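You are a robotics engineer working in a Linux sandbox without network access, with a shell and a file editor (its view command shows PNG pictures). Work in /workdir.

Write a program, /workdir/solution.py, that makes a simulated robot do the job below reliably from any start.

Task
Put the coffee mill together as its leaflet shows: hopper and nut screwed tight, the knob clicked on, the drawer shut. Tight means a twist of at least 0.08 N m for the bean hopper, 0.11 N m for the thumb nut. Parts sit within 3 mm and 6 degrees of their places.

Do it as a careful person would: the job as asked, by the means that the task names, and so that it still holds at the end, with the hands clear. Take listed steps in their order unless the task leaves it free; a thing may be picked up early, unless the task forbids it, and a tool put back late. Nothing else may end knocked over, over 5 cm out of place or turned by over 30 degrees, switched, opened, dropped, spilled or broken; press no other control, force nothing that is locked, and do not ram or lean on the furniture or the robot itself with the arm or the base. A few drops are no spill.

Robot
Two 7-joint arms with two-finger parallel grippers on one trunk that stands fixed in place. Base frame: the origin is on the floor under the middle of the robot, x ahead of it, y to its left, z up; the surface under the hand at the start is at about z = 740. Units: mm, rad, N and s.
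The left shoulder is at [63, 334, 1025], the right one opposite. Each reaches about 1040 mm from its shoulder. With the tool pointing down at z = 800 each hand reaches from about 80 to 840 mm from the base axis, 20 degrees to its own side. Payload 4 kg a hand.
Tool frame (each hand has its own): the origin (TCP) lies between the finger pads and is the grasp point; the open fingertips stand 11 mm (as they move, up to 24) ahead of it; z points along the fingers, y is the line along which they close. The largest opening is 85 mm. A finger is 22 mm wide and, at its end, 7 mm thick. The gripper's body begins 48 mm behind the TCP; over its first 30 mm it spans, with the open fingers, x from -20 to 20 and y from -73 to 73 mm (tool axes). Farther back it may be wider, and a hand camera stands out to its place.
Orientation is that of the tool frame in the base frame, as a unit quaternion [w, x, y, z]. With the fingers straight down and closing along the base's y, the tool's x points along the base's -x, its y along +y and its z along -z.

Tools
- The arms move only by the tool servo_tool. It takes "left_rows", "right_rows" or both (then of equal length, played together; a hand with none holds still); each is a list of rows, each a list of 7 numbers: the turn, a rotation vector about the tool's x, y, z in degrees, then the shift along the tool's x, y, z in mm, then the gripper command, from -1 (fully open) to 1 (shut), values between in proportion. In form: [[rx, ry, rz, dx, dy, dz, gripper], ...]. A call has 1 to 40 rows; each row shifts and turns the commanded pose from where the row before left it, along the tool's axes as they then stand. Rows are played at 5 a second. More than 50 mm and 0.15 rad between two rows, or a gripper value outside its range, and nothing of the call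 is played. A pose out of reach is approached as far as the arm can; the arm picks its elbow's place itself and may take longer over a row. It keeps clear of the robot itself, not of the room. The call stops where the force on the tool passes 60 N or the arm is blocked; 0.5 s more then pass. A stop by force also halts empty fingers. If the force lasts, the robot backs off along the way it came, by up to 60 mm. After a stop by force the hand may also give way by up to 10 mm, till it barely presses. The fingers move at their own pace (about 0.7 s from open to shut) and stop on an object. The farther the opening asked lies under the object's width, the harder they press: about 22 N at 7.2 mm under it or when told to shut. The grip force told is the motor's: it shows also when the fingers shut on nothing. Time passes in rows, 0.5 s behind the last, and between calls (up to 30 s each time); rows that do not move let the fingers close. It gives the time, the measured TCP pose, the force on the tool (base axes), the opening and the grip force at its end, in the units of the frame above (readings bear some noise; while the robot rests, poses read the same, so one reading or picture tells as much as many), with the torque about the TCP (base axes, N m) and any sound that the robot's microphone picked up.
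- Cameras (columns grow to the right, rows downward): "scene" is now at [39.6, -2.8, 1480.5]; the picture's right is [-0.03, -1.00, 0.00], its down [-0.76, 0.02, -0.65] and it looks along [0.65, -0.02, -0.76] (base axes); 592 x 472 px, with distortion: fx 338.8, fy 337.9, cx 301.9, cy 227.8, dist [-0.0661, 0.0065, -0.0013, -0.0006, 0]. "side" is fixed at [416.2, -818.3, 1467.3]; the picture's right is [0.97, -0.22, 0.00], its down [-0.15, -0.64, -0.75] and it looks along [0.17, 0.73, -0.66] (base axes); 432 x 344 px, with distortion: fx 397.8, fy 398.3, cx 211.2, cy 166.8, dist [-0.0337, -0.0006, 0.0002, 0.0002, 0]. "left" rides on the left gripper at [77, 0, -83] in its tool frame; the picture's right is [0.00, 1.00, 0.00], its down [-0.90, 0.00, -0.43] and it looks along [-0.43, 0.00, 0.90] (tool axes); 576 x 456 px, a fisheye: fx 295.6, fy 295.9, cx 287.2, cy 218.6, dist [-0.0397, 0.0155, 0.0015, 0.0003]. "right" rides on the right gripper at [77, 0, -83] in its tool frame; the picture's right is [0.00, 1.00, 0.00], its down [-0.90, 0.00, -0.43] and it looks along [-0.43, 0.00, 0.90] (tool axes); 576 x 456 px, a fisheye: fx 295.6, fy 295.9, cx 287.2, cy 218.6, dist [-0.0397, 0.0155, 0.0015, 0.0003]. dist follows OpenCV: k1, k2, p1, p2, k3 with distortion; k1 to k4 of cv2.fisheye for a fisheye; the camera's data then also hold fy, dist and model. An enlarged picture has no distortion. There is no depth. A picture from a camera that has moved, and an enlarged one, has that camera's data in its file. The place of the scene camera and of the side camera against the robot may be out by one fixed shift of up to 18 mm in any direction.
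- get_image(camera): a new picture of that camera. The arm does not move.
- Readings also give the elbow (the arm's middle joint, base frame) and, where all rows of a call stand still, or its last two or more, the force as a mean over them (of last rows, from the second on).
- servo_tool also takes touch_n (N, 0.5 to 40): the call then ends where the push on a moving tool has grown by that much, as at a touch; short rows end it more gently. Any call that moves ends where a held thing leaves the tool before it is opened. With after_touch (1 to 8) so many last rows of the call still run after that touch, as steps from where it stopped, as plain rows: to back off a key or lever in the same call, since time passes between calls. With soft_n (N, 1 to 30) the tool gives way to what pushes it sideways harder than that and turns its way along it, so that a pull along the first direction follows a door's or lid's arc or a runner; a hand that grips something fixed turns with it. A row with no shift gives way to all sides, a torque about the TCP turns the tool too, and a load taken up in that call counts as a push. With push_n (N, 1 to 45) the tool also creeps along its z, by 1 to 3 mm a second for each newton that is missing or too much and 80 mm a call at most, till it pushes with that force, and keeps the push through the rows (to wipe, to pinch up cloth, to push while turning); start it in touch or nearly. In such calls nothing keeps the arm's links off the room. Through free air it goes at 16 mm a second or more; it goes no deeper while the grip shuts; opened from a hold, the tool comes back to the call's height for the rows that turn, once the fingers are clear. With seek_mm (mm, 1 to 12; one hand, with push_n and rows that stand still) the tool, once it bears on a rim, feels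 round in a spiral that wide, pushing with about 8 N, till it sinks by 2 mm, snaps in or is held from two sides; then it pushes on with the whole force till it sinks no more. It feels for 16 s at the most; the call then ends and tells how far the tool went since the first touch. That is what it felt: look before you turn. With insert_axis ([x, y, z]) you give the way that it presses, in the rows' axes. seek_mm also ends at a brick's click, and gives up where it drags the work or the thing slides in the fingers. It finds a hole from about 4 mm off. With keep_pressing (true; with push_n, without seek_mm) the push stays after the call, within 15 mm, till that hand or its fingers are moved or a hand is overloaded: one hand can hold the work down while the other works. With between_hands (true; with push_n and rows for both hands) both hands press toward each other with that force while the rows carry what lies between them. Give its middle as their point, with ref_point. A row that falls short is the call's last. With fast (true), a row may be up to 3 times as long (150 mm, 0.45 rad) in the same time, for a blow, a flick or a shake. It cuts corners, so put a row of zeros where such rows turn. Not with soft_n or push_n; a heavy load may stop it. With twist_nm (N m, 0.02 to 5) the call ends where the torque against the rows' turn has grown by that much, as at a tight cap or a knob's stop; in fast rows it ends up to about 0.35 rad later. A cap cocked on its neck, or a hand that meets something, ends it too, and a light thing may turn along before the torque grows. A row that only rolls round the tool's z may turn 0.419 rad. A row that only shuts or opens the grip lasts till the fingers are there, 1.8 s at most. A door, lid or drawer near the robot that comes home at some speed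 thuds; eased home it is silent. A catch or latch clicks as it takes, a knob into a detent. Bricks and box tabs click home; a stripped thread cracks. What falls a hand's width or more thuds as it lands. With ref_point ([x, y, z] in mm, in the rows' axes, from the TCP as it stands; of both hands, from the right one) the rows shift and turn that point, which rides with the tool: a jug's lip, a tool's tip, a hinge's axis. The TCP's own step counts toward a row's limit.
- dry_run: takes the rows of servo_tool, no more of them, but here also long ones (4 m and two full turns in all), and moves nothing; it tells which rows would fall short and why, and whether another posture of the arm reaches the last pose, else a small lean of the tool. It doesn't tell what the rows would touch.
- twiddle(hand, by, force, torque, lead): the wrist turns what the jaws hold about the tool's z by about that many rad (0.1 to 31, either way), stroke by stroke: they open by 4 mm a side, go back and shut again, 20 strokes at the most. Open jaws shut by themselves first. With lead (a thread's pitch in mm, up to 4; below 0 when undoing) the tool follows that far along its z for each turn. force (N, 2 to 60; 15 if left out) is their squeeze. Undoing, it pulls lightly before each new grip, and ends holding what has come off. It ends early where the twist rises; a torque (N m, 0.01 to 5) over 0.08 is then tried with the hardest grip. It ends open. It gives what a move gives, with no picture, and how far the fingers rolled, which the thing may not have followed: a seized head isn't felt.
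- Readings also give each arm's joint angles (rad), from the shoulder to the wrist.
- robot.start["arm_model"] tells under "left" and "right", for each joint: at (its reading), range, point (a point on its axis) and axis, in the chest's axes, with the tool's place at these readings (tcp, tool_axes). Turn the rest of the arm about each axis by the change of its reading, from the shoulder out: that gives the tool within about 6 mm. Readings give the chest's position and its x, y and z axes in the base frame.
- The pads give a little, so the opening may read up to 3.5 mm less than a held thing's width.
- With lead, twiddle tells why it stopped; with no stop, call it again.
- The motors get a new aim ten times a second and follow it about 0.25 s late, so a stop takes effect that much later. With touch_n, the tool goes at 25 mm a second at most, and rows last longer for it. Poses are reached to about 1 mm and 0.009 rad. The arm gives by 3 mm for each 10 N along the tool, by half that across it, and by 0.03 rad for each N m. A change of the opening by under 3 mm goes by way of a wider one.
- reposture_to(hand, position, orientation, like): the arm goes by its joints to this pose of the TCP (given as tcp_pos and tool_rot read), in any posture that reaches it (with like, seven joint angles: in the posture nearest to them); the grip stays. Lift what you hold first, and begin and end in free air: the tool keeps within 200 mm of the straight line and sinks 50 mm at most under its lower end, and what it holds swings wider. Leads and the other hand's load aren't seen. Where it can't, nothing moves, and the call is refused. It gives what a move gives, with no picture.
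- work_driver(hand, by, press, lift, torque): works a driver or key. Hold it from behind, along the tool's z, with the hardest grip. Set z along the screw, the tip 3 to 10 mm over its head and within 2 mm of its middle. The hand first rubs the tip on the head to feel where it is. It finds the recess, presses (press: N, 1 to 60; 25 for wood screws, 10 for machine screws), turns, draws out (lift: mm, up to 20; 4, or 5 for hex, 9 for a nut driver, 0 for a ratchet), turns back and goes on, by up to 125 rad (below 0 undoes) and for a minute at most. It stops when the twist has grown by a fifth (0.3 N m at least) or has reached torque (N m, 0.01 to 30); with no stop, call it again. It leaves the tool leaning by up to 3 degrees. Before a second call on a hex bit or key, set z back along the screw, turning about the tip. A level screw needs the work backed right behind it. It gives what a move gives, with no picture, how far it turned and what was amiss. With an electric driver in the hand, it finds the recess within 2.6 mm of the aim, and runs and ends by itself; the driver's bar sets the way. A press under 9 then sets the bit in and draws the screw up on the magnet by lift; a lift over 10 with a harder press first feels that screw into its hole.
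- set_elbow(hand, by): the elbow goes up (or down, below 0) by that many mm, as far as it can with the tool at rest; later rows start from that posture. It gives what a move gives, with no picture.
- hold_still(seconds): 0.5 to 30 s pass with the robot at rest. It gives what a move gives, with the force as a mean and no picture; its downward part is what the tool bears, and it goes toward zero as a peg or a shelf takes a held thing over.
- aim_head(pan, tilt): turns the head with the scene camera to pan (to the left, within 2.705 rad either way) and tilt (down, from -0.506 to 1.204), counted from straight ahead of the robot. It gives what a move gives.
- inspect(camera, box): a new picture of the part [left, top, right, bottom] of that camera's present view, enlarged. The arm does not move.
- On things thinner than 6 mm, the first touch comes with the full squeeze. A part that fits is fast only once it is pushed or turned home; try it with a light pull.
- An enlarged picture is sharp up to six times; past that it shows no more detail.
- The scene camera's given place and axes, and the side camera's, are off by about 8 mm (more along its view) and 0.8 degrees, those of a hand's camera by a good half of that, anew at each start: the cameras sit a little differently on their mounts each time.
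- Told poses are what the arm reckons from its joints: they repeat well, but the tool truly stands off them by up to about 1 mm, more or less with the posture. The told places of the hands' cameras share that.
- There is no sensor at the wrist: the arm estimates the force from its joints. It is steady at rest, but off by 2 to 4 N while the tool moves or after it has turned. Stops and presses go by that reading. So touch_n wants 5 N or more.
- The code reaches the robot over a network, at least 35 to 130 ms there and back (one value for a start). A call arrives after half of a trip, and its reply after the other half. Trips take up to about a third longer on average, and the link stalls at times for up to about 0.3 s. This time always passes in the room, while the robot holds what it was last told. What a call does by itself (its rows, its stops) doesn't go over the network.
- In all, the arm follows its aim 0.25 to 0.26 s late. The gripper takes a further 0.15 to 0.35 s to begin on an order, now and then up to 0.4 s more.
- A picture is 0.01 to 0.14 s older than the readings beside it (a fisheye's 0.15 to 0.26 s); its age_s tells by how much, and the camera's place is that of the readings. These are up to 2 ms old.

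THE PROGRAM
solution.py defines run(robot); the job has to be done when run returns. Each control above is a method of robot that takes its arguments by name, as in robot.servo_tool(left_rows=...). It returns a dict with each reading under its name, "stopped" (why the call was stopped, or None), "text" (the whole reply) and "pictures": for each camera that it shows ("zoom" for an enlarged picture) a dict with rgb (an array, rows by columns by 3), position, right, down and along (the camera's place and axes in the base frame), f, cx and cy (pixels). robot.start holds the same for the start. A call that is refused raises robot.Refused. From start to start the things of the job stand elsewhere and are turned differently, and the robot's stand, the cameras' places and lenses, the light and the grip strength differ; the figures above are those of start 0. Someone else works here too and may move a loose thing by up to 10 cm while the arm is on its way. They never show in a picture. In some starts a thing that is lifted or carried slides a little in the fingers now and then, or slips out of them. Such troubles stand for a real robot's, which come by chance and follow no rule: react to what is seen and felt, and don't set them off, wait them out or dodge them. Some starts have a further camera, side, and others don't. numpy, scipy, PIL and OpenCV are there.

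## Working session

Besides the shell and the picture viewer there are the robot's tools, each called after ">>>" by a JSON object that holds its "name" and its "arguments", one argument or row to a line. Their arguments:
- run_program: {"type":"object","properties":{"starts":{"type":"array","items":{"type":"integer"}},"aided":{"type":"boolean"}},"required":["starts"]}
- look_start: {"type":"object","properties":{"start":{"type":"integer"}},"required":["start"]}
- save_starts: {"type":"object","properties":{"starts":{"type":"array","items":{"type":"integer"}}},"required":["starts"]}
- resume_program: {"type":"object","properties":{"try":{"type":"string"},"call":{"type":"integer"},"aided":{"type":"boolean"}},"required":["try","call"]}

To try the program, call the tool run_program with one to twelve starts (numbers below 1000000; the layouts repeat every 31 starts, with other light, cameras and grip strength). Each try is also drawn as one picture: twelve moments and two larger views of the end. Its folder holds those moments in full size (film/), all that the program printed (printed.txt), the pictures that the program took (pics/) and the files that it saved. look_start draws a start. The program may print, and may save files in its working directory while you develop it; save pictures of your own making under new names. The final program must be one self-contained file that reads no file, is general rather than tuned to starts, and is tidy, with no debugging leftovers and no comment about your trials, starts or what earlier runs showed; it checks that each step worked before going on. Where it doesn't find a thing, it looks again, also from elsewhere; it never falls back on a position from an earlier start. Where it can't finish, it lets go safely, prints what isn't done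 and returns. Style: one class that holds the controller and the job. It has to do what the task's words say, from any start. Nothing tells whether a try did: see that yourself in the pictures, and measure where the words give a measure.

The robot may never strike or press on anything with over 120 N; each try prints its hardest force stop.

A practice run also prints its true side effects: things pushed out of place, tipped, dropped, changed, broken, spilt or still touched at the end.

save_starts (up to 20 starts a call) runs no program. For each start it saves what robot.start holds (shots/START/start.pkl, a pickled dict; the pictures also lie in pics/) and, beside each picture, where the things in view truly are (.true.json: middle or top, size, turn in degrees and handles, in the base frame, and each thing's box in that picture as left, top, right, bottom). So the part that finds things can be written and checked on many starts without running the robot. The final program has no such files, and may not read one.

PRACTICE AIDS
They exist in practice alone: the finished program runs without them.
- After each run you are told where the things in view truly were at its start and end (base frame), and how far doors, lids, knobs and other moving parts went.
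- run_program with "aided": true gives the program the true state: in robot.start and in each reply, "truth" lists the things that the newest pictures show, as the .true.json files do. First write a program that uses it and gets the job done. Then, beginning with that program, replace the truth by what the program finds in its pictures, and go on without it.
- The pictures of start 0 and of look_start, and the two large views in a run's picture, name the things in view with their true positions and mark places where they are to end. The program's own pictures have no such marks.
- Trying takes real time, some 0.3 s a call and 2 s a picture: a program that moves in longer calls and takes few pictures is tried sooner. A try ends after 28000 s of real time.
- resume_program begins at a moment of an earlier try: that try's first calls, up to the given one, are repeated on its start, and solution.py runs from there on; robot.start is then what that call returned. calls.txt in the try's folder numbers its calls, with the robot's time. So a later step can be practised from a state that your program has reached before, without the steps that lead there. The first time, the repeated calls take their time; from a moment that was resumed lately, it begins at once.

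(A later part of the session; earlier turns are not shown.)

```bash
cd /workdir; cat src/e_ctl.py; cat src/c_arm.py
```

```text
class CoffeeMillJob:
    """The two-arm controller and the job of putting the coffee mill together."""

    def __init__(self, robot):
        self.robot = robot
        self.now = dict(robot.start)
        self.asked = {hand: WIDEST for hand in HANDS}
        self.lens = robot.start['pictures']
        self.mount = dict(TOLD_MOUNT)
        self.neutral = {hand: 0.0 for hand in HANDS}
        self.held = {hand: None for hand in HANDS}
        self.pinched = {hand: 0.0 for hand in HANDS}
        self.side_room = dict(SIDE_ROOM)
        self.steadying = self.fork = None
        self.places = {}
        self.last_seen = {}
        self.joined = []
        self.fixtures = []
        self.failed_grasps = []
        self.clicked = False
        self.calls = 0
        self.chance = np.random.default_rng(0)

    # ------------------------------------------------------------ readings and plain moves

    def call(self, tool, **arguments):
        self.calls += 1
        if self.calls > MOST_CALLS:
            raise TimeoutError('the job takes too many steps')
        reply = getattr(self.robot, tool)(**arguments)
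        self.now.update(reply)
        self.clicked |= any(sound in str(reply.get('heard')) for sound in ('snap', 'click'))
        for hand in HANDS:
            if self.held[hand] and self.opening(hand) < max(self.pinched[hand] - 9, min(self.pinched[hand] / 2, 2.5)):
                self.lose(hand)
        return reply

    def lose(self, hand):
        name, grip = self.held[hand]
        self.held[hand], self.last_seen[name] = None, apply(self.tcp(hand) @ grip, MIDDLE[name])
        raise RuntimeError(f'the {name} slipped out of the fingers')

    def tcp(self, hand):
        w, x, y, z = self.now[hand + '_tool_rot']
        return pose(self.now[hand + '_tcp_pos'], Rotation.from_quat([x, y, z, w]).as_matrix())

    def opening(self, hand):
        return self.now[hand + '_opening']

    def rows(self, hand, poses, rest=0):
        grip = float(np.clip(1 - 2 * self.asked[hand] / WIDEST, -1, 1))
        steps = [inv(a) @ b for a, b in zip([self.tcp(hand), *poses], poses)] + [np.eye(4)] * rest
        return [[*map(float, rotvec(step)), *map(float, step[:3, 3]), grip] for step in steps]

    def play(self, hand, poses, rest=0, **options):
        """Takes the tool through these poses, then stands for `rest` rows. Ends early where the arm does."""
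        for first in range(0, max(len(poses), 1), 32):
            part, last = poses[first:first + 32], first + 32 >= len(poses)
            reply = self.call('servo_tool', **{hand + '_rows': self.rows(hand, part, rest * last)}, **options)
            if reply['stopped'] or last or not self.is_at(hand, part[-1], 5, 1.0):
                return reply

    def is_at(self, hand, T, mm=4.0, degrees=2.0):
        miss = inv(T) @ self.tcp(hand)
        return np.linalg.norm(miss[:3, 3]) < mm and np.linalg.norm(rotvec(miss)) < degrees

    def move(self, hand, goal, step=35.0, rest=0, **options):
        return self.play(hand, glide(hand, self.tcp(hand), goal, step), rest, **options)

    def set_opening(self, hand, width):
        self.asked[hand] = float(np.clip(width, 0, WIDEST))
        return self.play(hand, [], rest=1)

    # ------------------------------------------------------------ finding a way

    def room(self, hand, T):
        room, _, outmost = posture(hand, T)
        return np.minimum(room, self.side_room[hand] - outmost)

    def obstacles(self, skip=()):
        parts = [(T, HULL[name]) for name, T in self.places.items() if name not in skip]
        return parts + self.fixtures

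    def body(self, hand, opening=None):
        """Points on the hand and on what it holds, in the tool frame."""
        points = hand_points(self.opening(hand) if opening is None else opening)
        if self.held[hand]:
            name, grip = self.held[hand]
            points = np.vstack([points, apply(grip, SKIN[name])])
        return points

    def clearances(self, hand, poses, points, skip=(), at_once=False):
        """The least gaps between these tool points, at these poses, and the table, the other hand and each thing.
        The other hand counts as having made way, unless the move is made at once."""
        points = np.vstack([apply(T, points) for T in poses])
        other = (self.tcp if at_once else self.home)(OTHER[hand])
        other = hull_distance(points, other, [slab((-50, 105), (-80, 80), (-350, -45))]) - 15
        low = points[points[:, 2] < TABLE + 330]
        gaps = [hull_distance(low, *obstacle) if len(low) else 99 for obstacle in self.obstacles(skip)]
        return np.array([points[:, 2].min() - TABLE, other, *gaps])

    def clearance(self, hand, poses, points, skip=()):
        return self.clearances(hand, poses, points, skip).min()

    def within_reach(self, hand, T, height):
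        """T raised to a height and moved toward or away from the shoulder as far as the arm needs."""
        inward = unit((SHOULDER[hand] - T[:3, 3]) * [1, 1, 0])
        rise = max(0.0, height - T[2, 3]) * Z
        options = np.array([pose(d * inward + rise) @ T for d in sorted(range(-120, 200, 20), key=abs)])
        return options[np.minimum(self.room(hand, options), 5).argmax()]

    def route(self, hand, goal, step=40.0):
        """The lowest way to the goal that keeps clear of everything, else the clearest."""
        start, points = self.tcp(hand), self.body(hand)
        at_ends = self.clearances(hand, [start, goal], points, at_once=True)
        wanted = np.minimum(np.minimum(at_ends, 0.7 * at_ends) - 1, 25)
        needed = min(0.0, *(self.room(hand, T) for T in (start, goal))) - 5
        neutral = tool_pose((start[:3, 3] + goal[:3, 3]) / 2, 180)
        best, best_merit = None, -np.inf
        for by_way_of in ([], [neutral]):
            for height in (0, 860, 900, 940, 980, 1020, 1060, 1100):
                stops = [start, *(self.within_reach(hand, T, height) for T in (start, *by_way_of, goal)), goal]
                legs = [(a, b) for a, b in zip(stops, stops[1:]) if not np.allclose(a, b)] or [(start, goal)]
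                fine = [T for a, b in legs for T in glide(hand, a, b, 15.0)]
                merit = (min(*(self.clearances(hand, fine, points, at_once=True) - wanted), 0)
                         + 0.3 * min(self.room(hand, np.array(fine)).min() - needed, 0))
                if merit > best_merit:
                    best, best_merit = legs, merit
                if merit >= 0:
                    break
            if best_merit >= 0:
                break
        return [T for a, b in best for T in glide(hand, a, b, step)]

    def travel(self, hand, goal, rest=0):
        """Takes the tool to a pose by a clear way, with the other hand out of it; false if it does not get there."""
        other = OTHER[hand]
        if other != self.steadying and not np.allclose(goal, self.home(hand)) and not self.is_home(other):
            self.travel(other, self.home(other))
        for _ in range(3):
            self.play(hand, self.route(hand, goal), rest)
            if self.is_flipped(hand):
                self.unflip(hand)
            way = unit(apply(self.tcp(hand), -WRIST_TO_TCP * Z) - SHOULDER[hand])
            elbow = np.array(self.now[hand + '_elbow']) - SHOULDER[hand]
            if angle_between(np.cross(way, elbow), np.cross(way, Z)) > 35:
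                self.call('set_elbow', hand=hand, by=300)
            if self.is_at(hand, goal):
                return True
        return False

    def reach(self, hand, goal, rest=0):
        if not self.travel(hand, goal, rest):
            raise RuntimeError(f'the {hand} hand did not get where it was sent')

    def home(self, hand):
        return tool_pose((330, 300 * SIDE[hand], 1040), 180)

    def is_home(self, hand):
        return self.is_at(hand, self.home(hand), 30, 20)

    def is_flipped(self, hand):
        """Whether the wrist has come to bend the other way round, where its joints soon meet their ends."""
        twist, bend = self.now[hand + '_joint angles'][4:6]
        return bend < 0 or abs(twist) > 2.6

    def unflip(self, hand):
        """Takes the arm back to its usual posture, high over the table."""
        aloft = pose(self.chance.uniform((50, -25, 70), (100, 25, 110))) @ self.home(hand)
        self.play(hand, self.route(hand, aloft))
        x, y, z, w = Rotation.from_matrix(aloft[:3, :3]).as_quat().tolist()
        say('  unflip', hand, np.degrees(self.now[hand + '_joint angles']), self.tcp(hand)[:3, 3])
        with contextlib.suppress(self.robot.Refused):
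            self.call('reposture_to', hand=hand, position=aloft[:3, 3].tolist(), orientation=[w, x, y, z],
                      like=USUAL_JOINTS)
        say('  unflipped', hand, np.degrees(self.now[hand + '_joint angles']), self.tcp(hand)[:3, 3])

    def unwind(self, hand):
        """Brings the wrist to the middle of its range and the elbow up."""
        self.move(hand, pose(self.home(hand)[:3, 3] + [70, -40 * SIDE[hand], 30], self.tcp(hand)[:3, :3]))
        for _ in range(2):
            roll = -SIDE[hand] * np.degrees(self.now[hand + '_joint angles'][6])
            count = int(abs(roll) / 20) + 1
            self.play(hand, [self.tcp(hand) @ turn(Z, roll * (i + 1) / count) for i in range(count)])
            self.call('set_elbow', hand=hand, by=300)
        self.move(hand, self.home(hand))

    # ------------------------------------------------------------ pictures

    def look(self, hand, points, margin=1.1):
        """An enlarged picture from the hand's camera that holds these points, with the camera's true pose."""
        q = apply(inv(self.tcp(hand) @ self.mount[hand]), points)
        lens = self.lens[hand]
        off_axis = np.arctan2(np.hypot(q[:, 0], q[:, 1]), q[:, 2])[:, None]
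        uv = unit(q[:, :2]) * off_axis * (1 + lens['dist'][0] * off_axis ** 2) * lens['f'] + [lens['cx'], lens['cy']]
        size = np.array(lens['rgb'].shape[1::-1])
        half = np.clip(np.ptp(uv, axis=0).max() * margin / 2, 48, 170)
        middle = np.clip((uv.min(0) + uv.max(0)) / 2, half + 1, size - half - 1)
        picture = self.call('inspect', camera=hand, box=[int(v) for v in (*(middle - half), *(middle + half))])
        picture = picture['pictures']['zoom']
        axes = Rotation.from_matrix(np.c_[picture['right'], picture['down'], picture['along']]).as_matrix()
        tool = pose(picture['position'], axes) @ inv(TOLD_MOUNT[hand])
        screens = [(fingers(self.opening(hand)), tool)]
        if self.held[hand]:
            screens.append((MODEL[self.held[hand][0]], tool @ self.held[hand][1]))
        return dict(rgb=picture['rgb'], f=picture['f'], centre=np.array([picture['cx'], picture['cy']]), cache={},
                    tool=tool, eye=tool @ self.mount[hand], screens=screens, neutral=self.neutral[hand])

    def look_at(self, hand, target, radius):
        across = (self.tcp(hand) @ self.mount[hand])[:3, :2].T
        return self.look(hand, target + radius * np.vstack([across, -across]))

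    def vantage(self, hand, target, distance, azimuth, elevation, above, inverted):
        """The tool pose whose camera sees the target along this way, some degrees above the picture's middle."""
        slant = (CAMERA_SLANT - above) * (1 if inverted else -1)
        rotation = tool_pose((0, 0, 0), azimuth + 180 * inverted, 90 - elevation + slant, azimuth)[:3, :3]
        return pose(target - rotation @ apply(self.mount[hand] @ turn(X, above), distance * Z), rotation)

    def vantages(self, hand, target, radius, count, skip=(), nearest=180.0, elevations=(50, 65, 80)):
        """Tool poses with a free sight of the target, from ways that differ as much as they can."""
        body, options = self.body(hand), []
        q = apply(inv(self.mount[hand]), body[body[:, 2] > -50])
        masked = np.degrees(np.arctan2(-q[:, 1], q[:, 2])).max()
        others = self.obstacles(skip)
        for elevation, azimuth, inverted in itertools.product(elevations, range(0, 360, 30), (False, True)):
            for distance in max(nearest, 2.8 * radius) + np.array([0, 50, 110, 180]):
                spread = np.degrees(radius / distance)
                above = np.clip(masked + spread + 2, 5, max(5, 38 - spread))
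                T = self.vantage(hand, target, distance, azimuth, elevation, above, inverted)
                if self.room(hand, T) > 3 and self.clearance(hand, [T], body) > 25:
                    way = unit((T @ self.mount[hand])[:3, 3] - target)
                    sight = target + np.outer(np.arange(radius, distance, 8), way)
                    free = min([hull_distance(sight, *other) for other in others], default=99)
                    effort = np.linalg.norm(rotvec(inv(self.tcp(hand)) @ T))
                    hidden = max(min(radius, 20) - free, 0)
                    options.append((T, way, -2 * hidden - distance / 8 - effort / 25 - tilt(T @ DOWN) / 6))
                    break
        chosen = []
        for _ in range(min(count, len(options))):
            chosen.append(max(options, key=lambda o: o[2] + min([55] + [angle_between(o[1], c[1]) for c in chosen])))
        roll = posture(hand, self.tcp(hand))[1]
        return sorted((T for T, _, _ in chosen), key=lambda T: abs(posture(hand, T)[1] - roll))

    def watch(self, hand, target, radius, count, skip=(), **limits):
        """Pictures of the room round a point from several sides."""
        views = []
        for T in self.vantages(hand, target, radius, count, skip, **limits):
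            self.travel(hand, T, rest=2)
            views.append(self.look_at(hand, target, radius))
        return views

    def overview(self, hand, spots):
        """Wide pictures from high above these spots of the table."""
        views = []
        for x, y in spots:
            target = np.array([x, y, TABLE])
            for elevation in (90, 80, 70, 60):
                T = self.vantage(hand, target, 430, heading(target - SHOULDER[hand]) / 2, elevation, 14, True)
                if self.room(hand, T) > 3:
                    self.travel(hand, T, rest=1)
                    break
            views.append(self.look_at(hand, target, 200))
        self.neutral[hand] = np.median([warmth(view)[20:440:12, ::12] for view in views])
        return [dict(view, neutral=self.neutral[hand], screens=[]) for view in views]

    def calibrate(self, hand):
        """Finds where the hand's camera truly sits from how it sees the fingers at four openings."""
        pairs = []
        for width in (WIDEST, 50, 20, 0):
            self.set_opening(hand, width)
            self.play(hand, [], rest=3)
            tip, opening = fingertip(width), width if width in (0, WIDEST) else self.opening(hand)
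            for side in (-1, 1) if width > 30 else (0,):
                corners = [(x, side * (width / 2 + 4) + y, tip + z)
                           for x in (-11, 11) for y in (-12, 12) for z in (12, -44)]
                view = self.look(hand, apply(self.tcp(hand), corners))
                pairs.append((finger_plates(opening), dict(view, eye=self.mount[hand])))
        self.set_opening(hand, WIDEST)
        shifts = grid(1, 13, 13, 15)
        merits = sum(edge_merits(model, np.eye(4), [view], shifts, 0.6, 3) for model, view in pairs)
        reaches = (1.5, 1.5, 1, 1, 0.7, 0.5, 0.3, 0.2, 0.15)
        T, share = fit(pairs, pose(shifts[merits.argmax()]), (3, 3, 3, 1, 1, 1), reaches)
        if share > 0.5:
            self.mount[hand] = inv(T) @ self.mount[hand]
        say('calibrated', hand, round(share, 2))

    def true_up(self, hand, views):
        """Corrects the camera's noted aim, about the fingers, till its pictures of the case agree."""
        def seen_from(mount):
            return [dict(view, eye=view['tool'] @ mount) for view in views]

        angles, screens = np.linspace(-0.9, 0.9, 13), self.screens('case')
        for axis in (Y, X):
            mounts = [shift(12) @ turn(axis, angle) @ shift(-12) @ self.mount[hand] for angle in angles]
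            shares = [settle('case', self.places['case'], seen_from(mount), screens)[1] for mount in mounts]
            weights = np.exp(-0.5 * (angles / 0.4) ** 2 + (np.array(shares) / max(shares) - 1) / 0.03)
            angle = angles @ weights / weights.sum()
            say('  true up', hand, round(angle, 2), np.array(shares) * 100)
            self.mount[hand] = shift(12) @ turn(axis, angle) @ shift(-12) @ self.mount[hand]
        return seen_from(self.mount[hand])

# ---------------------------------------------------------------- the arms

HANDS = ('left', 'right')
SIDE = {'left': 1, 'right': -1}
OTHER = {'left': 'right', 'right': 'left'}
SHOULDER = {hand: np.array([60.0, 330.0 * SIDE[hand], 1025.0]) for hand in HANDS}
USUAL_JOINTS = [0.0, 0.3, 0.0, 1.5, 0.0, 1.3, 0.0]
UPPER_ARM, FOREARM, WRIST_TO_TCP = 420.9, 314.4, 309.4
SIDE_ROOM = {'left': 420.0, 'right': 650.0}
BOARD_TO_WALL, LINK_WIDTH = 840.0, 85.0
WIDEST = 85.0
MOST_CALLS, ATTEMPTS = 2500, 8
TROUBLES = (RuntimeError, ValueError, LookupError, cv2.error)
CRAMPED = 1000.0  # the cost of a grasp that is only a last resort
STROKE = 160.0  # how far the wrist turns a thread at a time

# Where to try again when a part stops on a rim: along the pads, across them, and turned (degrees).
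PROBES = [(0, 0, 0), (1.6, 0, 5), (-1.6, 0, -5), (0, 1.4, 9), (0, -1.4, -9),
          (3.2, 0, 0), (-3.2, 0, 0), (4.8, 0, 0), (-4.8, 0, 0)]

CAMERA_SLANT = 25.5
CAMERA_AXES = np.c_[[0, 1, 0], [-0.90283, 0, -0.43], [-0.43, 0, 0.90283]]
TOLD_MOUNT = {'left': pose((76.8, -0.1, -84.2), CAMERA_AXES), 'right': pose((76.8, -0.1, -82.9), CAMERA_AXES)}


def posture(hand, T):
    """For a tool pose, or an array of them, with the elbow up: the room (about mm) that the joints leave, the last
    joint's angle, and how far the arm stands out to its side."""
    side, shoulder, along_tool = SIDE[hand], SHOULDER[hand], T[..., :3, 2]
    wrist = T[..., :3, 3] - WRIST_TO_TCP * along_tool
    span, way = np.linalg.norm(wrist - shoulder, axis=-1), unit(wrist - shoulder)
    along = np.minimum((UPPER_ARM ** 2 - FOREARM ** 2 + span ** 2) / (2 * span), UPPER_ARM - 1)
    rise = np.sqrt(UPPER_ARM ** 2 - along ** 2)
    elbow = shoulder + along[..., None] * way + rise[..., None] * unit(Z - way[..., 2:] * way)
    bend, hinge = angle_between(wrist - elbow, along_tool), np.cross(wrist - elbow, along_tool)
    roll = -side * np.degrees(np.arctan2(dot(hinge, T[..., :3, 0]), -dot(hinge, T[..., :3, 1])))
    room = np.min([728 - span, span - 290, 3 * (114 - bend), 3 * (bend - 20), 2 * (150 - abs(roll)),
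                   200 + side * wrist[..., 1], wrist[..., 0] - 170], axis=0)
    elbow_out = side * elbow[..., 1] + rise * np.sin(np.radians(0.18 * roll))
    return room, roll, np.max([elbow_out, side * wrist[..., 1], side * T[..., 1, 3]], axis=0)


def fingertip(opening):
    """How far the fingertips stand ahead of the TCP."""
    return np.interp(opening, [0, 20, 40, 60, 85], [24.3, 23.6, 21.6, 18.2, 11.2])


@functools.lru_cache(64)
def hand_points(opening):
    """Points on the outside of the gripper, its camera and the wrist, in the tool frame."""
    tip, half = fingertip(opening), opening / 2
    slabs = [(11, half, half + 7.5, tip), (11, half, half + 7.5, tip - 10), (11, half, half + 12, tip - 20),
             (11, half, half + 15, tip - 32), (19, half * 0.8, half + 21, tip - 44), (20, 0, 62 + half / 4, -50),
             (20, 0, 62 + half / 4, -65), (20, 0, 62 + half / 4, -80)]
    points = [(x, side * y, z) for wide, near, far, z in slabs for x in (-wide, 0, wide) for side in (-1, 1)
              for y in np.linspace(near, far, 2 + int((far - near) / 15))]
    points += [(r * np.cos(t), r * np.sin(t), z) for r, z in ((43, -78), (46, -110), (50, -145), (50, -190), (50, -250))
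               for t in np.radians(np.arange(0, 360, 30))]
    points += [(x, y, z) for x, z in ((45, -85), (62, -86), (78, -78), (94, -70), (106, -98), (80, -150), (80, -190))
               for y in (-22, 0, 22)]
    return np.array(points)


def fingers(opening):
    """A model of the two fingers and their links, in the tool frame."""
    tip, half = fingertip(opening), opening / 2
    side = [(half, tip), (half + 7.5, tip), (half + 15, tip - 32), (half + 24, tip - 44), (64, -70), (0, -70), (0, -48),
            (half * 0.8, -48), (half, tip - 38)]
    across = pose(rotation=np.c_[Y, Z, X])
    return [prism(np.multiply(side, (sign, 1)), -13, 13, across) for sign in (-1, 1)]


def finger_plates(opening):
    """The bright side plates of the fingers that the hand's camera sees."""
    half = (opening + np.interp(opening, [0, 20, 50, 85], [-0.65, 0.77, 0.2, 0])) / 2
    end = fingertip(opening) - 5.2 + np.interp(opening, [0, 20, 50, 85], [-0.29, 0.66, 1.24, 0])
    return [box((12.29, 12.3), (sign * (half + 0.95), sign * (half + 5.96)), (end - 33.7, end)) for sign in (-1, 1)]


@functools.lru_cache(64)
def pad_points(opening):
    """Points that lie close together all over the ends of the fingers, in the tool frame."""
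    return np.array([(x * (12.5 if z else 11), side * (opening / 2 + y), fingertip(opening) - z) for side in (-1, 1)
                     for x in np.linspace(-1, 1, 7) for y in (0, 3.7, 7.5) for z in (0, 5, 10, 16, 22)])


@functools.lru_cache(None)
def grips(name, handy):
    """For each place at which a part can be held: the tool's poses in the part's frame, how poor a grip each is, and
    the width held. The handy ones are those with which the part can be fitted."""
    found = []
    most = 15 if name == 'case' else 45 if handy else 180
    for rank, (point, width, closings, depth) in enumerate(HOLDS[name][:1] if handy else HOLDS[name]):
        leans = {*range(-most, most + 1, 15), -7, 7}
        asides = (0,) if name in ('case', 'spindle') else (0, -4, 4)
        ways = np.array(list(itertools.product(leans, (0, 2.5, 5), asides)))
        leaning = np.array([turn(Y, lean) @ DOWN @ shift(aside, 0, depth - less - fingertip(width))
                            for lean, less, aside in ways])
        poses = np.concatenate([shift(*point) @ turn(Z, closing) @ leaning for closing in closings])
        poorness = np.tile(5 * rank + abs(ways) @ [0.2 if handy else 0.07, 2, 0.8], len(closings))
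        ends = np.vstack([pad_points(width + 3) + margin for margin in (0, Z, 1.2 * X, -1.2 * X)])
        clear = np.array([not inside(MODEL[name], apply(T, ends)).any() for T in poses])
        found.append((poses[clear], poorness[clear], width))
    return found


def hull_distance(points, T, hull):
    q, nearest = apply(inv(T), points), np.inf
    for low, high, radius in hull:
        beyond = np.maximum(low - q, q - high)
        across = np.linalg.norm(np.maximum(beyond[:, :2], 0), axis=1) + np.minimum(beyond[:, :2].max(1), 0) - radius
        outside = np.hypot(np.maximum(across, 0), np.maximum(beyond[:, 2], 0))
        nearest = min(nearest, (outside + np.minimum(np.maximum(across, beyond[:, 2]), 0)).min())
    return nearest


def glide(hand, start, goal, step, turn_step=7.5):
    """Poses on the straight way from start to goal, rolling the way round that the last joint allows."""
    tip = swing(start[:3, 2], goal[:3, 2])
    lean = rotvec(tip)
    roll = rotvec(inv(tip @ start) @ goal)[2]

    def at(share, roll):
        rotation = turn(lean + 1e-12, share * np.linalg.norm(lean)) @ start @ turn(Z, share * roll)
        return pose(start[:3, 3] + share * (goal[:3, 3] - start[:3, 3]), rotation[:3, :3])

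    def last_joint(roll):
        angles = posture(hand, np.array([at(share, roll) for share in np.linspace(0, 1, 9)]))[1]
        return abs(np.unwrap(angles, period=360)[-1])

    if last_joint(roll) > 190:
        roll = min((roll - 360, roll, roll + 360), key=last_joint)
    distance, bend = np.linalg.norm(goal[:3, 3] - start[:3, 3]), np.linalg.norm(lean)
    count = int(np.ceil(max(distance / step, np.hypot(bend, roll) / turn_step, 1)))
    return [at((i + 1) / count, roll) for i in range(count)]
```

```bash
cd /workdir; cat src/b_models.py; cat dev/fake.py; cat /tmp/r23.py
```

```text
# ---------------------------------------------------------------- the mill's parts (each stands on its z = 0)


def square(half, low, high, cut=False):
    return box((-half, half), (-half, half), (low, high), cut=cut)


def slab(xs, ys, zs, radius=0.0):
    """A hull: a box whose plan is grown by a radius."""
    return np.array([xs[0], ys[0], zs[0]], float), np.array([xs[1], ys[1], zs[1]], float), radius


def post(radius, low, high, x=0.0, y=0.0):
    return slab((x, x), (y, y), (low, high), radius)


TEETH = [(r * np.cos(np.radians(a + d)), r * np.sin(np.radians(a + d)))
         for a in range(0, 360, 30) for r, d in ((16.0, 0), (19.1, 13), (19.1, 17))]

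MODEL = dict(
    case=[square(65.8, 4.5, 11.5),
          box((-54.7, 54.7), (-52.2, 55), (14, 75)),
          box((-43.2, 43.2), (-52.2, 45), (14, 63.7), cut=True),
          box((-60.7, 60.7), (-57.9, 60.7), (75, 85)),
          lathe([(0, 85), (26.85, 85), (26.85, 96.6), (25.5, 98), (0, 98)]),
          lathe([(0, 75), (13.5, 75), (13.5, 85), (20.8, 85), (20.8, 97.1), (21.7, 98), (0, 98)], cut=True)],
    drawer=[box((-41.7, 41.7), (-32.3, 61.5), (0, 44.3)),
            box((-36.8, 36.8), (-32.3, 56.6), (5, 44.3), cut=True),
            box((-47, 47), (-40.3, -32.3), (0, 51.8)),
            lathe([(0, 40.3), (4, 40.3), (4, 48.7), (9.6, 50.7), (9.6, 59), (6, 62), (0, 62)],
                  shift(z=28.3) @ turn(X, 90))],
    ring=[lathe([(14.3, 0), (18.9, 0), (19.9, 1), (19.9, 23), (18.9, 24), (14.3, 24), (13.3, 23), (13.3, 1)])],
    spindle=[lathe([(0, 0), (13, 0), (13, 8.4), (6.9, 31.7), (5, 31.7), (5, 83.6), (0, 83.6)]),
             square(3.5, 83.6, 109.5),
             lathe([(0, 109.5), (3, 109.5), (3, 119), (2, 120), (0, 120)])],
    hopper=[lathe([(27.3, 0), (31.7, 0), (31.7, 23.8), (45.7, 60.2), (41.8, 60.2), (28.7, 21.3), (21.8, 21.3),
                   (21.8, 12), (27.3, 12)]),
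            lathe([(8.2, 50.5), (15, 50.5), (15, 67.2), (9.4, 67.2), (8.2, 66)]),
            box((14, 42), (-4.5, 4.5), (53.2, 60.2)),
            box((-42, -14), (-4.5, 4.5), (53.2, 60.2))],
    bush=[lathe([(6.1, 0), (7.05, 0), (7.95, 0.9), (7.95, 12.9), (12.95, 12.9), (12.95, 23.1), (5.2, 23.1),
                 (5.2, 0.9)])],
    setter=[prism(TEETH, 0, 10.1), square(3.93, 0, 9.1, cut=True), square(4.95, 9.1, 10.1, cut=True)],
    crank=[rod(11.9, 0, 15.1),
           square(3.9, 0, 15.1, cut=True),
           box((10, 70), (-6.7, 6.7), (0, 7)),
           rod(11.8, 0, 7.5, shift(79.6)),
           lathe([(0, 7.5), (4.1, 7.5), (4.1, 24.7), (3.3, 25.5), (0, 25.5)], shift(79.6))],
    nut=[lathe([(0, 12), (3, 12), (3, 0), (12.85, 0), (12.85, 16.2), (9.75, 19.2), (0, 19.2)])],
    knob=[lathe([(0, 19), (4.2, 19), (4.2, 0), (12, 0), (12, 20), (16, 25.8), (16, 33.9), (9, 40), (0, 40)])],
    board=[box((-125, 125), (-140, 140), (0, 8))])
MODEL['housing'] = MODEL['case'][:4]

COLOUR = dict(case='warm', drawer='warm', ring='steel', spindle='steel', hopper='warm', bush='warm', setter='steel',
              crank='black', nut='warm', knob='warm', board='blue')
ALIKE = ('knob', 'bush', 'nut')
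ROUND = ('ring', *ALIKE)
SQUARE = ('spindle', 'setter', 'crank')

HULL = dict(
    case=[slab((-66, 66), (-66, 66), (0, 14)), slab((-61, 61), (-58, 61), (0, 86)), post(27, 0, 98)],
    drawer=[slab((-42, 42), (-33, 62), (0, 45)), slab((-47, 47), (-41, -32), (0, 52)),
            slab((-10, 10), (-62, -40), (18, 38))],
    ring=[post(20, 0, 24)],
    spindle=[post(13, 0, 32), post(5, 0, 120)],
    hopper=[post(32, 0, 24), post(39, 24, 42), post(46, 42, 60), post(15, 0, 67)],
    bush=[post(8, 0, 13), post(13, 13, 23)],
    setter=[post(19, 0, 10)],
    crank=[post(12, 0, 15), slab((0, 80), (-7, 7), (0, 7)), post(12, 0, 8, x=80), post(4, 0, 26, x=80)],
    nut=[post(13, 0, 19)],
    knob=[post(12, 0, 24), post(16, 24, 40)])

SKIN = {name: edges(model, 1e4 * Z, 16.0 if name in ('case', 'drawer', 'board') else 6.0)[0]
        for name, model in MODEL.items()}
MIDDLE = {name: np.array([40.0 * (name == 'crank'), 0, skin[:, 2].max() / 2]) for name, skin in SKIN.items()}
RADIUS = {name: np.linalg.norm(skin - MIDDLE[name], axis=1).max() for name, skin in SKIN.items()}


def core(name):
    """Some points within a part."""
    points = np.random.default_rng(0).uniform(SKIN[name].min(0), SKIN[name].max(0), (2000, 3))
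    return points[inside(MODEL[name], points)][:40]


CORE = {name: core(name) for name in MODEL}
ANY_WAY, SQUARE_ON, ACROSS = range(0, 360, 15), range(0, 360, 90), (0, 180)

# Where a part can be held: the point between the pads, its width there, the ways to close, the fingertips' depth.
HOLDS = dict(
    case=[((0, 0, 93), 53.8, ANY_WAY, 6.5)],
    drawer=[((0, -36.3, 46), 8.0, ACROSS, 5.5), ((39.2, 5, 36), 4.9, (90, 270), 8.0),
            ((-39.2, 5, 36), 4.9, (90, 270), 8.0), ((0, 59, 36), 4.9, ACROSS, 8.0),
            ((0, -55, 28.3), 19.2, (90, 270), 8.0)],
    ring=[((0, 0, 18), 39.8, ANY_WAY, 4.0), ((0, 0, 12), 39.8, ANY_WAY, 8.0)],
    spindle=[((0, 0, 98), 7.0, SQUARE_ON, 11.0), ((0, 0, 62), 10.0, ANY_WAY, 8.0)],
    hopper=[((0, 0, 62), 30.0, ANY_WAY, 8.0), ((0, 0, 11), 63.4, ANY_WAY, 8.0)],
    bush=[((0, 0, 18), 25.9, ANY_WAY, 3.5), ((0, 0, 17), 25.9, ANY_WAY, 8.0), ((0, 0, 5), 15.9, ANY_WAY, 7.0)],
    setter=[((0, 0, 5), 37.4, range(0, 360, 30), 8.0)],
    crank=[((0, 0, 9), 23.8, ANY_WAY, 6.5), ((38, 0, 4), 13.4, ACROSS, 4.5), ((79.6, 0, 22), 8.2, ANY_WAY, 9.0)],
    nut=[((0, 0, 10), 25.7, ANY_WAY, 7.5)],
    knob=[((0, 0, 30), 32.0, ANY_WAY, 8.0), ((0, 0, 9), 24.0, ANY_WAY, 7.0)])

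# Where each part belongs, in the leaflet's order and in the frame of the case, whose opening faces -y.
SEAT = dict(case=shift(), drawer=shift(0, -20, 14), ring=shift(z=85), spindle=shift(z=79), hopper=shift(z=85.5),
            bush=shift(z=139.8), setter=shift(z=162.9), crank=shift(z=173), nut=shift(z=188.1),
            knob=shift(79.6, 0, 180.5))
PIN = np.array([79.6, 0, 20])

# What each part goes onto, and the point of that which it has to meet.
MATE = dict(drawer=('case', 0 * Z), ring=('case', 98 * Z), spindle=('ring', 24 * Z), hopper=('case', 98 * Z),
            knob=('crank', PIN), **dict.fromkeys(('bush', 'setter', 'crank', 'nut'), ('spindle', 110 * Z)))

# How far over its seat a part rests until it is screwed or clicked home.
PROUD = dict(hopper=6.0, nut=6.2, knob=1.5)

# The threads: pitch, the height of the fingertips on the part, and the twist (N m) at which it is well tight.
THREAD = dict(hopper=(4.0, 61.6, 0.12), nut=(1.0, 3.5, 0.18))

# The room over the case that the hand sweeps as it turns the nut.
NUT_HAND = [post(30, 185, 235), post(75, 235, 275), post(110, 275, 500)]


def placed(model, T):
    return [dict(s, place=T @ s['place'], back=s['back'] @ inv(T)) for s in model]


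# ---------------------------------------------------------------- finding parts in pictures

YAWS = dict(case=range(0, 360, 6), drawer=range(0, 360, 8), crank=range(0, 360, 10), setter=(0, 10, 20),
            board=range(-120, -59, 3))
SPINS = dict(hopper=range(0, 180, 5), spindle=range(0, 90, 6), setter=range(0, 90, 3))

# The share of a part's edges that leaves no doubt, and the heights over the table at which a part may stand.
SURE = dict(case=0.33, housing=0.3, drawer=0.38, ring=0.5, spindle=0.4, hopper=0.45, bush=0.6, setter=0.45, crank=0.4,
            nut=0.55, knob=0.55)
LEVELS = dict(case=(0,), board=(0,), setter=(0, 8, 16), crank=(0, 8, 15, 22))


def tips(least, most, step):
    """Turns that tip the z axis all round, by angles in this range."""
    return [turn(turn(Z, a)[:3, 0], angle) for angle in np.arange(least, most + 1, step)
            for a in np.linspace(0, 360, max(1, round(360 * np.sin(np.radians(angle)) / step)), endpoint=False)]


def attitudes(name, fallen):
    """The ways in which a part may rest: on its foot or nearly, or else fallen over."""
    if name == 'crank':
        rolled = [turn(X, a) for a in (-135, -90, -45, 45, 90, 135, 180)] + [turn(X, 180) @ turn(Y, -10)]
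        leans = rolled if fallen else tips(0, 13, 13)
    elif name in ('case', 'drawer'):
        leans = [turn(axis, a) for axis in (X, Y) for a in (-12, 12)] if fallen else [np.eye(4)]
        if name == 'drawer' and fallen:
            leans += [turn(Y, 90) @ turn(Z, -3), turn(Y, -90) @ turn(Z, 3), turn(X, -90), turn(X, 184)]
    elif name == 'spindle':
        leans = tips(82, 98, 5.3) if fallen else [np.eye(4)]
    elif fallen:
        leans = tips(37.5, 90 if name in ('ring', 'setter') else 180, 13)
    else:
        leans = tips(0, 14, 7) if name == 'hopper' else tips(0, 12 if name == 'setter' else 24, 12)
    return [turn(Z, yaw) @ lean for yaw in YAWS.get(name, (0,)) for lean in leans]


def resting(name, attitude, spot):
    """The pose of a part in this attitude with its middle over a spot and its lowest point on the table."""
    T = attitude @ pose(-MIDDLE[name])
    return shift(spot[0], spot[1], TABLE - apply(T, SKIN[name])[:, 2].min()) @ T


def above_table(name, T):
    """T, raised where the part would sink into the table."""
    return shift(z=max(0.0, TABLE - 0.3 - apply(T, SKIN[name])[:, 2].min())) @ T


def search(name, views, turns, spot, reach, tolerance, least_colour):
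    """For each attitude, the best pose of a part near a spot, with its merit; the best come first."""
    levels = LEVELS.get(name, (0, 8) if tolerance > 2 else (0, 4, 8))
    shifts = np.array([(x, y, z) for x, y in grid(1.25 * tolerance, reach, reach) for z in levels])
    found = []
    for attitude in turns:
        T = resting(name, attitude, spot)
        colour = colour_merits(apply(T, CORE[name][:16]), COLOUR[name], views, shifts)
        likely = np.flatnonzero(colour >= max(least_colour, colour.max() - 0.35))
        if len(likely):
            spacing = np.clip(RADIUS[name] / 7, 3, 14)
            shape = edge_merits(MODEL[name], T, views, shifts[likely], tolerance, spacing)
            merits = (colour[likely] + 0.1) * (0.15 + shape)
            found.append((merits.max(), pose(shifts[likely[merits.argmax()]]) @ T))
    return sorted(found, key=lambda option: -option[0])


def showing(views, point, size):
    return [view for view in views if sample(free(view), pixels(view, point + grid(size, size, size, 0))).any()]


def proof(name, T, views):
    """How plainly the wide pictures that hold all of a part show it at T, each allowed a small error of its own."""
    seen = [sample(free(view), pixels(view, apply(T, CORE[name]))).mean() for view in views]
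    chosen = [view for view, share in zip(views, seen) if share > max(0.5, max(seen) - 0.1)][:4]
    shares = [settle(name, T, [view], (), (1.5, 1, 0.7), (1.5, 1.5, 0.3, 2, 2, 1))[1] for view in chosen]
    return sum(shares) / (len(shares) + 0.1) * colour_merits(apply(T, CORE[name]), COLOUR[name], views, IN_PLACE)[0]


def scan(name, views, spot, reach, fallen):
    """The likely poses of a part within reach of a spot, with their merits, from wide pictures; the best come first."""
    for view in views:
        view['cache'].clear()
    turns = [turn(Z, yaw) for yaw in YAWS.get(name, (0,)) if name != 'case' or yaw < 90]
    turns += attitudes(name, True)[::1 if name == 'drawer' else 2] if fallen else []
    tolerance, tile = np.clip(RADIUS[name] / 22 * (name != 'spindle'), 1.6, 6), 60 if fallen else max(90, RADIUS[name])
    rough = []
    for point in [*spot[:2], TABLE + 5 + min(MIDDLE[name][2], 25)] + grid(tile, *np.add(reach, tile / 2), 0):
        near = showing(views, point, tile / 2)
        if (colour_merits(grid(3, 3, 3, 0) + point, COLOUR[name], near, grid(6, tile / 2, tile / 2, 0)) > 0.5).any():
            rough += search(name, near, turns, point, tile / 2 + tolerance, tolerance, 0.4)[:3]
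    tried, found = [], []
    for _, T in sorted(rough, key=lambda option: -option[0]):
        middle = apply(T, MIDDLE[name])
        tried_here = sum(np.linalg.norm(middle - other) < 20 for other in tried)
        if len(tried) < 10 and tried_here < (3 if name in YAWS or fallen else 1):
            tried.append(middle)
            near = showing(views, middle, RADIUS[name] / 2)
            T, _ = settle(name, T, near, (), [*tolerance * np.array([1.5, 1.2, 1, 0.7]), 1.3])
            found.append((proof(name, T, near), T))
    return sorted(found, key=lambda option: -option[0])


def settle(name, T, views, screens, reaches=(3, 2, 1.3, 0.8, 0.5, 0.35), slack=(5, 5, 5, 10, 10, 8)):
    """The pose near T at which a part fits the pictures best, and the share of its edges that they show."""
    centred = placed(MODEL[name], pose(-MIDDLE[name]))
    T, share = fit([(centred, view) for view in views], T @ pose(MIDDLE[name]), slack, reaches,
                   np.clip(RADIUS[name] / 14, 1.3, 5), screens)
    return T @ pose(-MIDDLE[name]), share


def spun(name, T, views, screens):
    """A part's pose with the turn about its own axis that fits the pictures best."""
    marks = MODEL[name][dict(hopper=2, spindle=1, setter=0)[name]:]
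    options = [T @ turn(Z, angle) for angle in SPINS[name]]
    return matches(marks, options, views, IN_PLACE, 0.9 if name == 'hopper' else 0.3, 1.2, screens)[0]


def recognise(name, views, spot, screens, fallen):
    """The pose of a part near a spot, from close pictures, and how surely they show it (1 and over: no doubt)."""
    best = np.eye(4), 0.0
    tolerance = np.clip(RADIUS[name] / 22, 1.3, 4)
    for _, T in search(name, views, attitudes(name, fallen), spot, 12, tolerance, 0.0)[:4]:
        T, _ = settle(name, T, views, screens, tolerance * np.array([1.5, 1.2, 0.9]))
        T = spun(name, T, views, screens) if name in SPINS else T
        T, share = settle(name, T, views, screens, (1.3, 0.8, 0.5, 0.35))
        best = max(best, (T, share / SURE[name]), key=lambda option: option[1])
    if name in ('crank', 'drawer'):
        middle = pose(apply(best[0], MIDDLE[name]))
        turns = [middle @ turn(Z, angle) @ inv(middle) @ best[0] for angle in np.arange(-9, 10, 1.5)]
        T = matches(MODEL[name], turns, views, grid(1.5, 8, 8, 2), 1, 4, screens)[0]
        T, share = settle(name, T, views, screens)
        best = max(best, (T, share / SURE[name]), key=lambda option: option[1])
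    if name in ROUND and 30 < tilt(best[0]) < 170:
        return best[0] @ turn(Z, heading(best[0][2, :3])), best[1]
    return facing(best[0], views, screens) if name == 'case' and best[1] else best


def facing(T, views, screens):
    """The case's pose with its opening on the side that fits best, and how surely the pictures show it."""
    options = [settle('case', T @ turn(Z, a), views, screens, slack=(3, 3, 2, 0.3, 0.3, 2)) for a in SQUARE_ON]
    T, share = max(options, key=lambda option: option[1])
    return T, share / SURE['case']


BENCH = (590, 0), (320, 640)
LEAST_MERIT, LEAST_SURENESS, LEAST_GRIP_SHARE = 0.15, 0.75, 0.22
SEARCH_ORDER = [['drawer'], ['hopper'], ['case'], ['spindle'], ['setter'], ['ring'], ['crank'], ALIKE]
BOARD = slab((-125, 125), (-140, 140), (0, 8))
LEFT_BOARD = [BOARD, post(18, 0, 22, 70, -79)]
RIGHT_BOARD = [BOARD, slab((-63.5, -54.5), (45, 95), (0, 22)), slab((10.5, 19.5), (45, 95), (0, 22)),
               post(4.5, 0, 22, -70, -81), post(10, 0, 16, 20, -10)]
LEAFLET = [slab((-185, 236), (140, 335), (0, 265))]
LEAFLET_FACE = np.array([(x, y, z) for x in (-185, 236) for y, z in ((140, 0), (335, 0), (260, 265))])
# kinematic mock: checks the planning logic without physics or pictures
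exec(open('/workdir/dev/off.py').read())
import traceback
L=pickle.load(open('/workdir/dev/layouts.pkl','rb'))
LOG=[]
def say(*a): LOG.append(' '.join(map(str,a)))
def matches(model,poses,*a,**k): return poses if len(poses)<100 else [J.crank_true()]
def facing(T,*a): return T,1.5
def spun(name,T,*a): return T
def where(): return '/'+'/'.join([f.name for f in traceback.extract_stack() if f.filename=='/tmp/all.py' and f.name not in ('play','move','travel','reach','<lambda>')][-2:])
class Robot:
    class Refused(Exception): pass
    start=dict(pictures={})
class Fake(CoffeeMillJob):
    def __init__(s,seed):
        super().__init__(Robot());T,s.fixtures,s.side_room=L[seed];s.rng=np.random.default_rng(seed)
        s.places={}
        for n,t in T.items():
            if n in HULL:
                R=turn(Z,t['yaw'])@turn(X,t['tilt']);P=resting(n,R,t['centre']);s.places[n]=shift(z=max(0,t['centre'][2]-apply(P,MIDDLE[n])[2]))@P
        s.T={h:s.home(h) for h in HANDS};s.op={h:85. for h in HANDS};s.width=0;s.time=0;s.low=[];s.now['clock']=0
        for h in HANDS: s.now[h+'_gripper_force']=0;s.now[h+'_joint angles']=[0.1]*7;s.now[h+'_wrist_force']=[0,0,0]
        s.sync()
    def sync(s):
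        for h in HANDS: s.now[h+'_elbow']=SHOULDER[h]+300*Z
    def force(self, hand): return np.array(self.now[hand + '_wrist_force'], float)
    def true(s,n): return ''
    def crank_true(s): return s.places['crank']
    def tcp(s,h): return s.T[h]
    def opening(s,h): return s.op[h]
    def call(s,tool,**a):
        s.calls+=1
        if s.calls>2500: raise TimeoutError
        if tool=='twiddle':
            return {'fingers rolled':20,'stopped':'torque asked','text':''}
        for h in HANDS:
            for r in a.get(h+'_rows',[]):
                if np.linalg.norm(r[3:6])>50 or np.radians(np.linalg.norm(r[:3]))>(.419 if abs(r[0])+abs(r[1])<1e-6 else .15): raise Robot.Refused(f'row {r}')
                s.T[h]=s.T[h]@pose(r[3:6],Rotation.from_rotvec(np.radians(r[:3])).as_matrix());s.time+=.2
                s.op[h]=max((1-r[6])*42.5,s.width if r[6]>.999 and s.picking==h else s.pinched[h] if s.held[h] else 0)
                room=s.room(h,s.T[h])
                if room<-10: s.low.append(('room',h,round(room),s.label+where()))
            if a.get(h+'_rows') and not a.get('touch_n') and len(a[h+'_rows'])>6:
                gap=s.clearances(h,[s.T[h]],hand_points(s.op[h]),at_once=True).min()
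                if gap<-.6: s.low.append(('gap',h,round(gap),s.label+where()))
        s.clicked=True;s.time+=.7;s.now['clock']=s.time
        return dict(stopped=None,text='click',heard='click')
    picking=None
    def pick(s,hand,name,grip,width,views):
        s.width,s.picking=width,hand
        try: super().pick(hand,name,grip,width,views)
        finally: s.picking=None
    def look(s,*a,**k): return {}
    def watch(s,hand,target,radius,count,*a,**k):
        v=super().watch(hand,target,radius,count,*a,**k)
        if len(v)<count: s.low.append(('noview',hand,s.label))
        return v
    def identify(s,name,*a): return s.places[name],1.5,name
    def refine(s,name,*a):
        if name in s.joined and name in PROUD and s.label!='x' and s.home_part==name: return shift(z=s.places['case'][2,3]+SEAT[name][2,3]-s.places[name][2,3])@s.places[name],.8
        return s.places[name],.8
    home_part=None
    def height_over_seat(s,hand,name):
        s.home_part=name
        try: return super().height_over_seat(hand,name)
        finally: s.home_part=None
    def check_grip(s,h): pass
    def fit_mill(s,v): return s.places['case'],1.5
    def true_up(s,h,v): return v
    def get_ready(s): pass
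    def snap(s,l): pass
    def lower(s,hand,goal,beyond,**k): return super().lower(hand,goal,0,**k)
    def persist(s,label,step):
        s.label=label[-6:];return super().persist(label,step)
if __name__=='__main__':
  for seed in map(int,sys.argv[1].split(',')):
    LOG.clear();J=Fake(seed);t=time.time()
    try: J.run()
    except Exception: traceback.print_exc()
    low={}
    for k,*r in J.low: low.setdefault((k,r[0],r[-1]),[]).append(r[1])
    print(seed,f'{time.time()-t:.0f}s sim {J.time:.0f}',' '.join(l[5:].replace(' direct','').replace('left','L').replace('right','R').rsplit(' ',1)[0]+',' for l in LOG if l.startswith('plan')),[l for l in LOG if 'fork' in l],{k:min(v) for k,v in low.items()},flush=True)
    if len(sys.argv)>2: print('\n'.join(LOG))
src=open('dev/fake.py').read(); exec(src[:src.index("if __name__")])
class F(Fake):
    def route(s,hand,goal,step=40.):
        P=super().route(hand,goal,step)
        if s.held[hand]:
            fine=[T for a,b in zip([s.tcp(hand)]+P,P) for T in glide(hand,a,b,10)]
            g=np.array([s.clearances(hand,[T],s.body(hand),at_once=True) for T in fine]); r=s.room(hand,np.array(fine))
            print(' route',hand,s.tcp(hand)[:3,3],'->',goal[:3,3],'lean',round(tilt(goal@DOWN)),'top',round(max(T[2,3] for T in P)),'gap',g.min().round(),'other',g[:,1].min().round(),'room',r.min().round(),'roll',posture(hand,np.array([fine[0],fine[-1]]))[1])
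        return P
for yaw,x,y in ((-122,355,60),(-120,360,62),(-125,352,58)):
    LOG.clear();J=F(23);J.places['case']=shift(x,y,740)@turn(Z,yaw);J.joined=['case'];J.label='x'
    J.persist('drawer',lambda:J.add('drawer'));print([l for l in LOG if l.startswith('plan')],J.low)
J=F(23)
for T,p in J.mill_places(): print(T[:3,3],heading(T[:3,0]),round(p,1))
```

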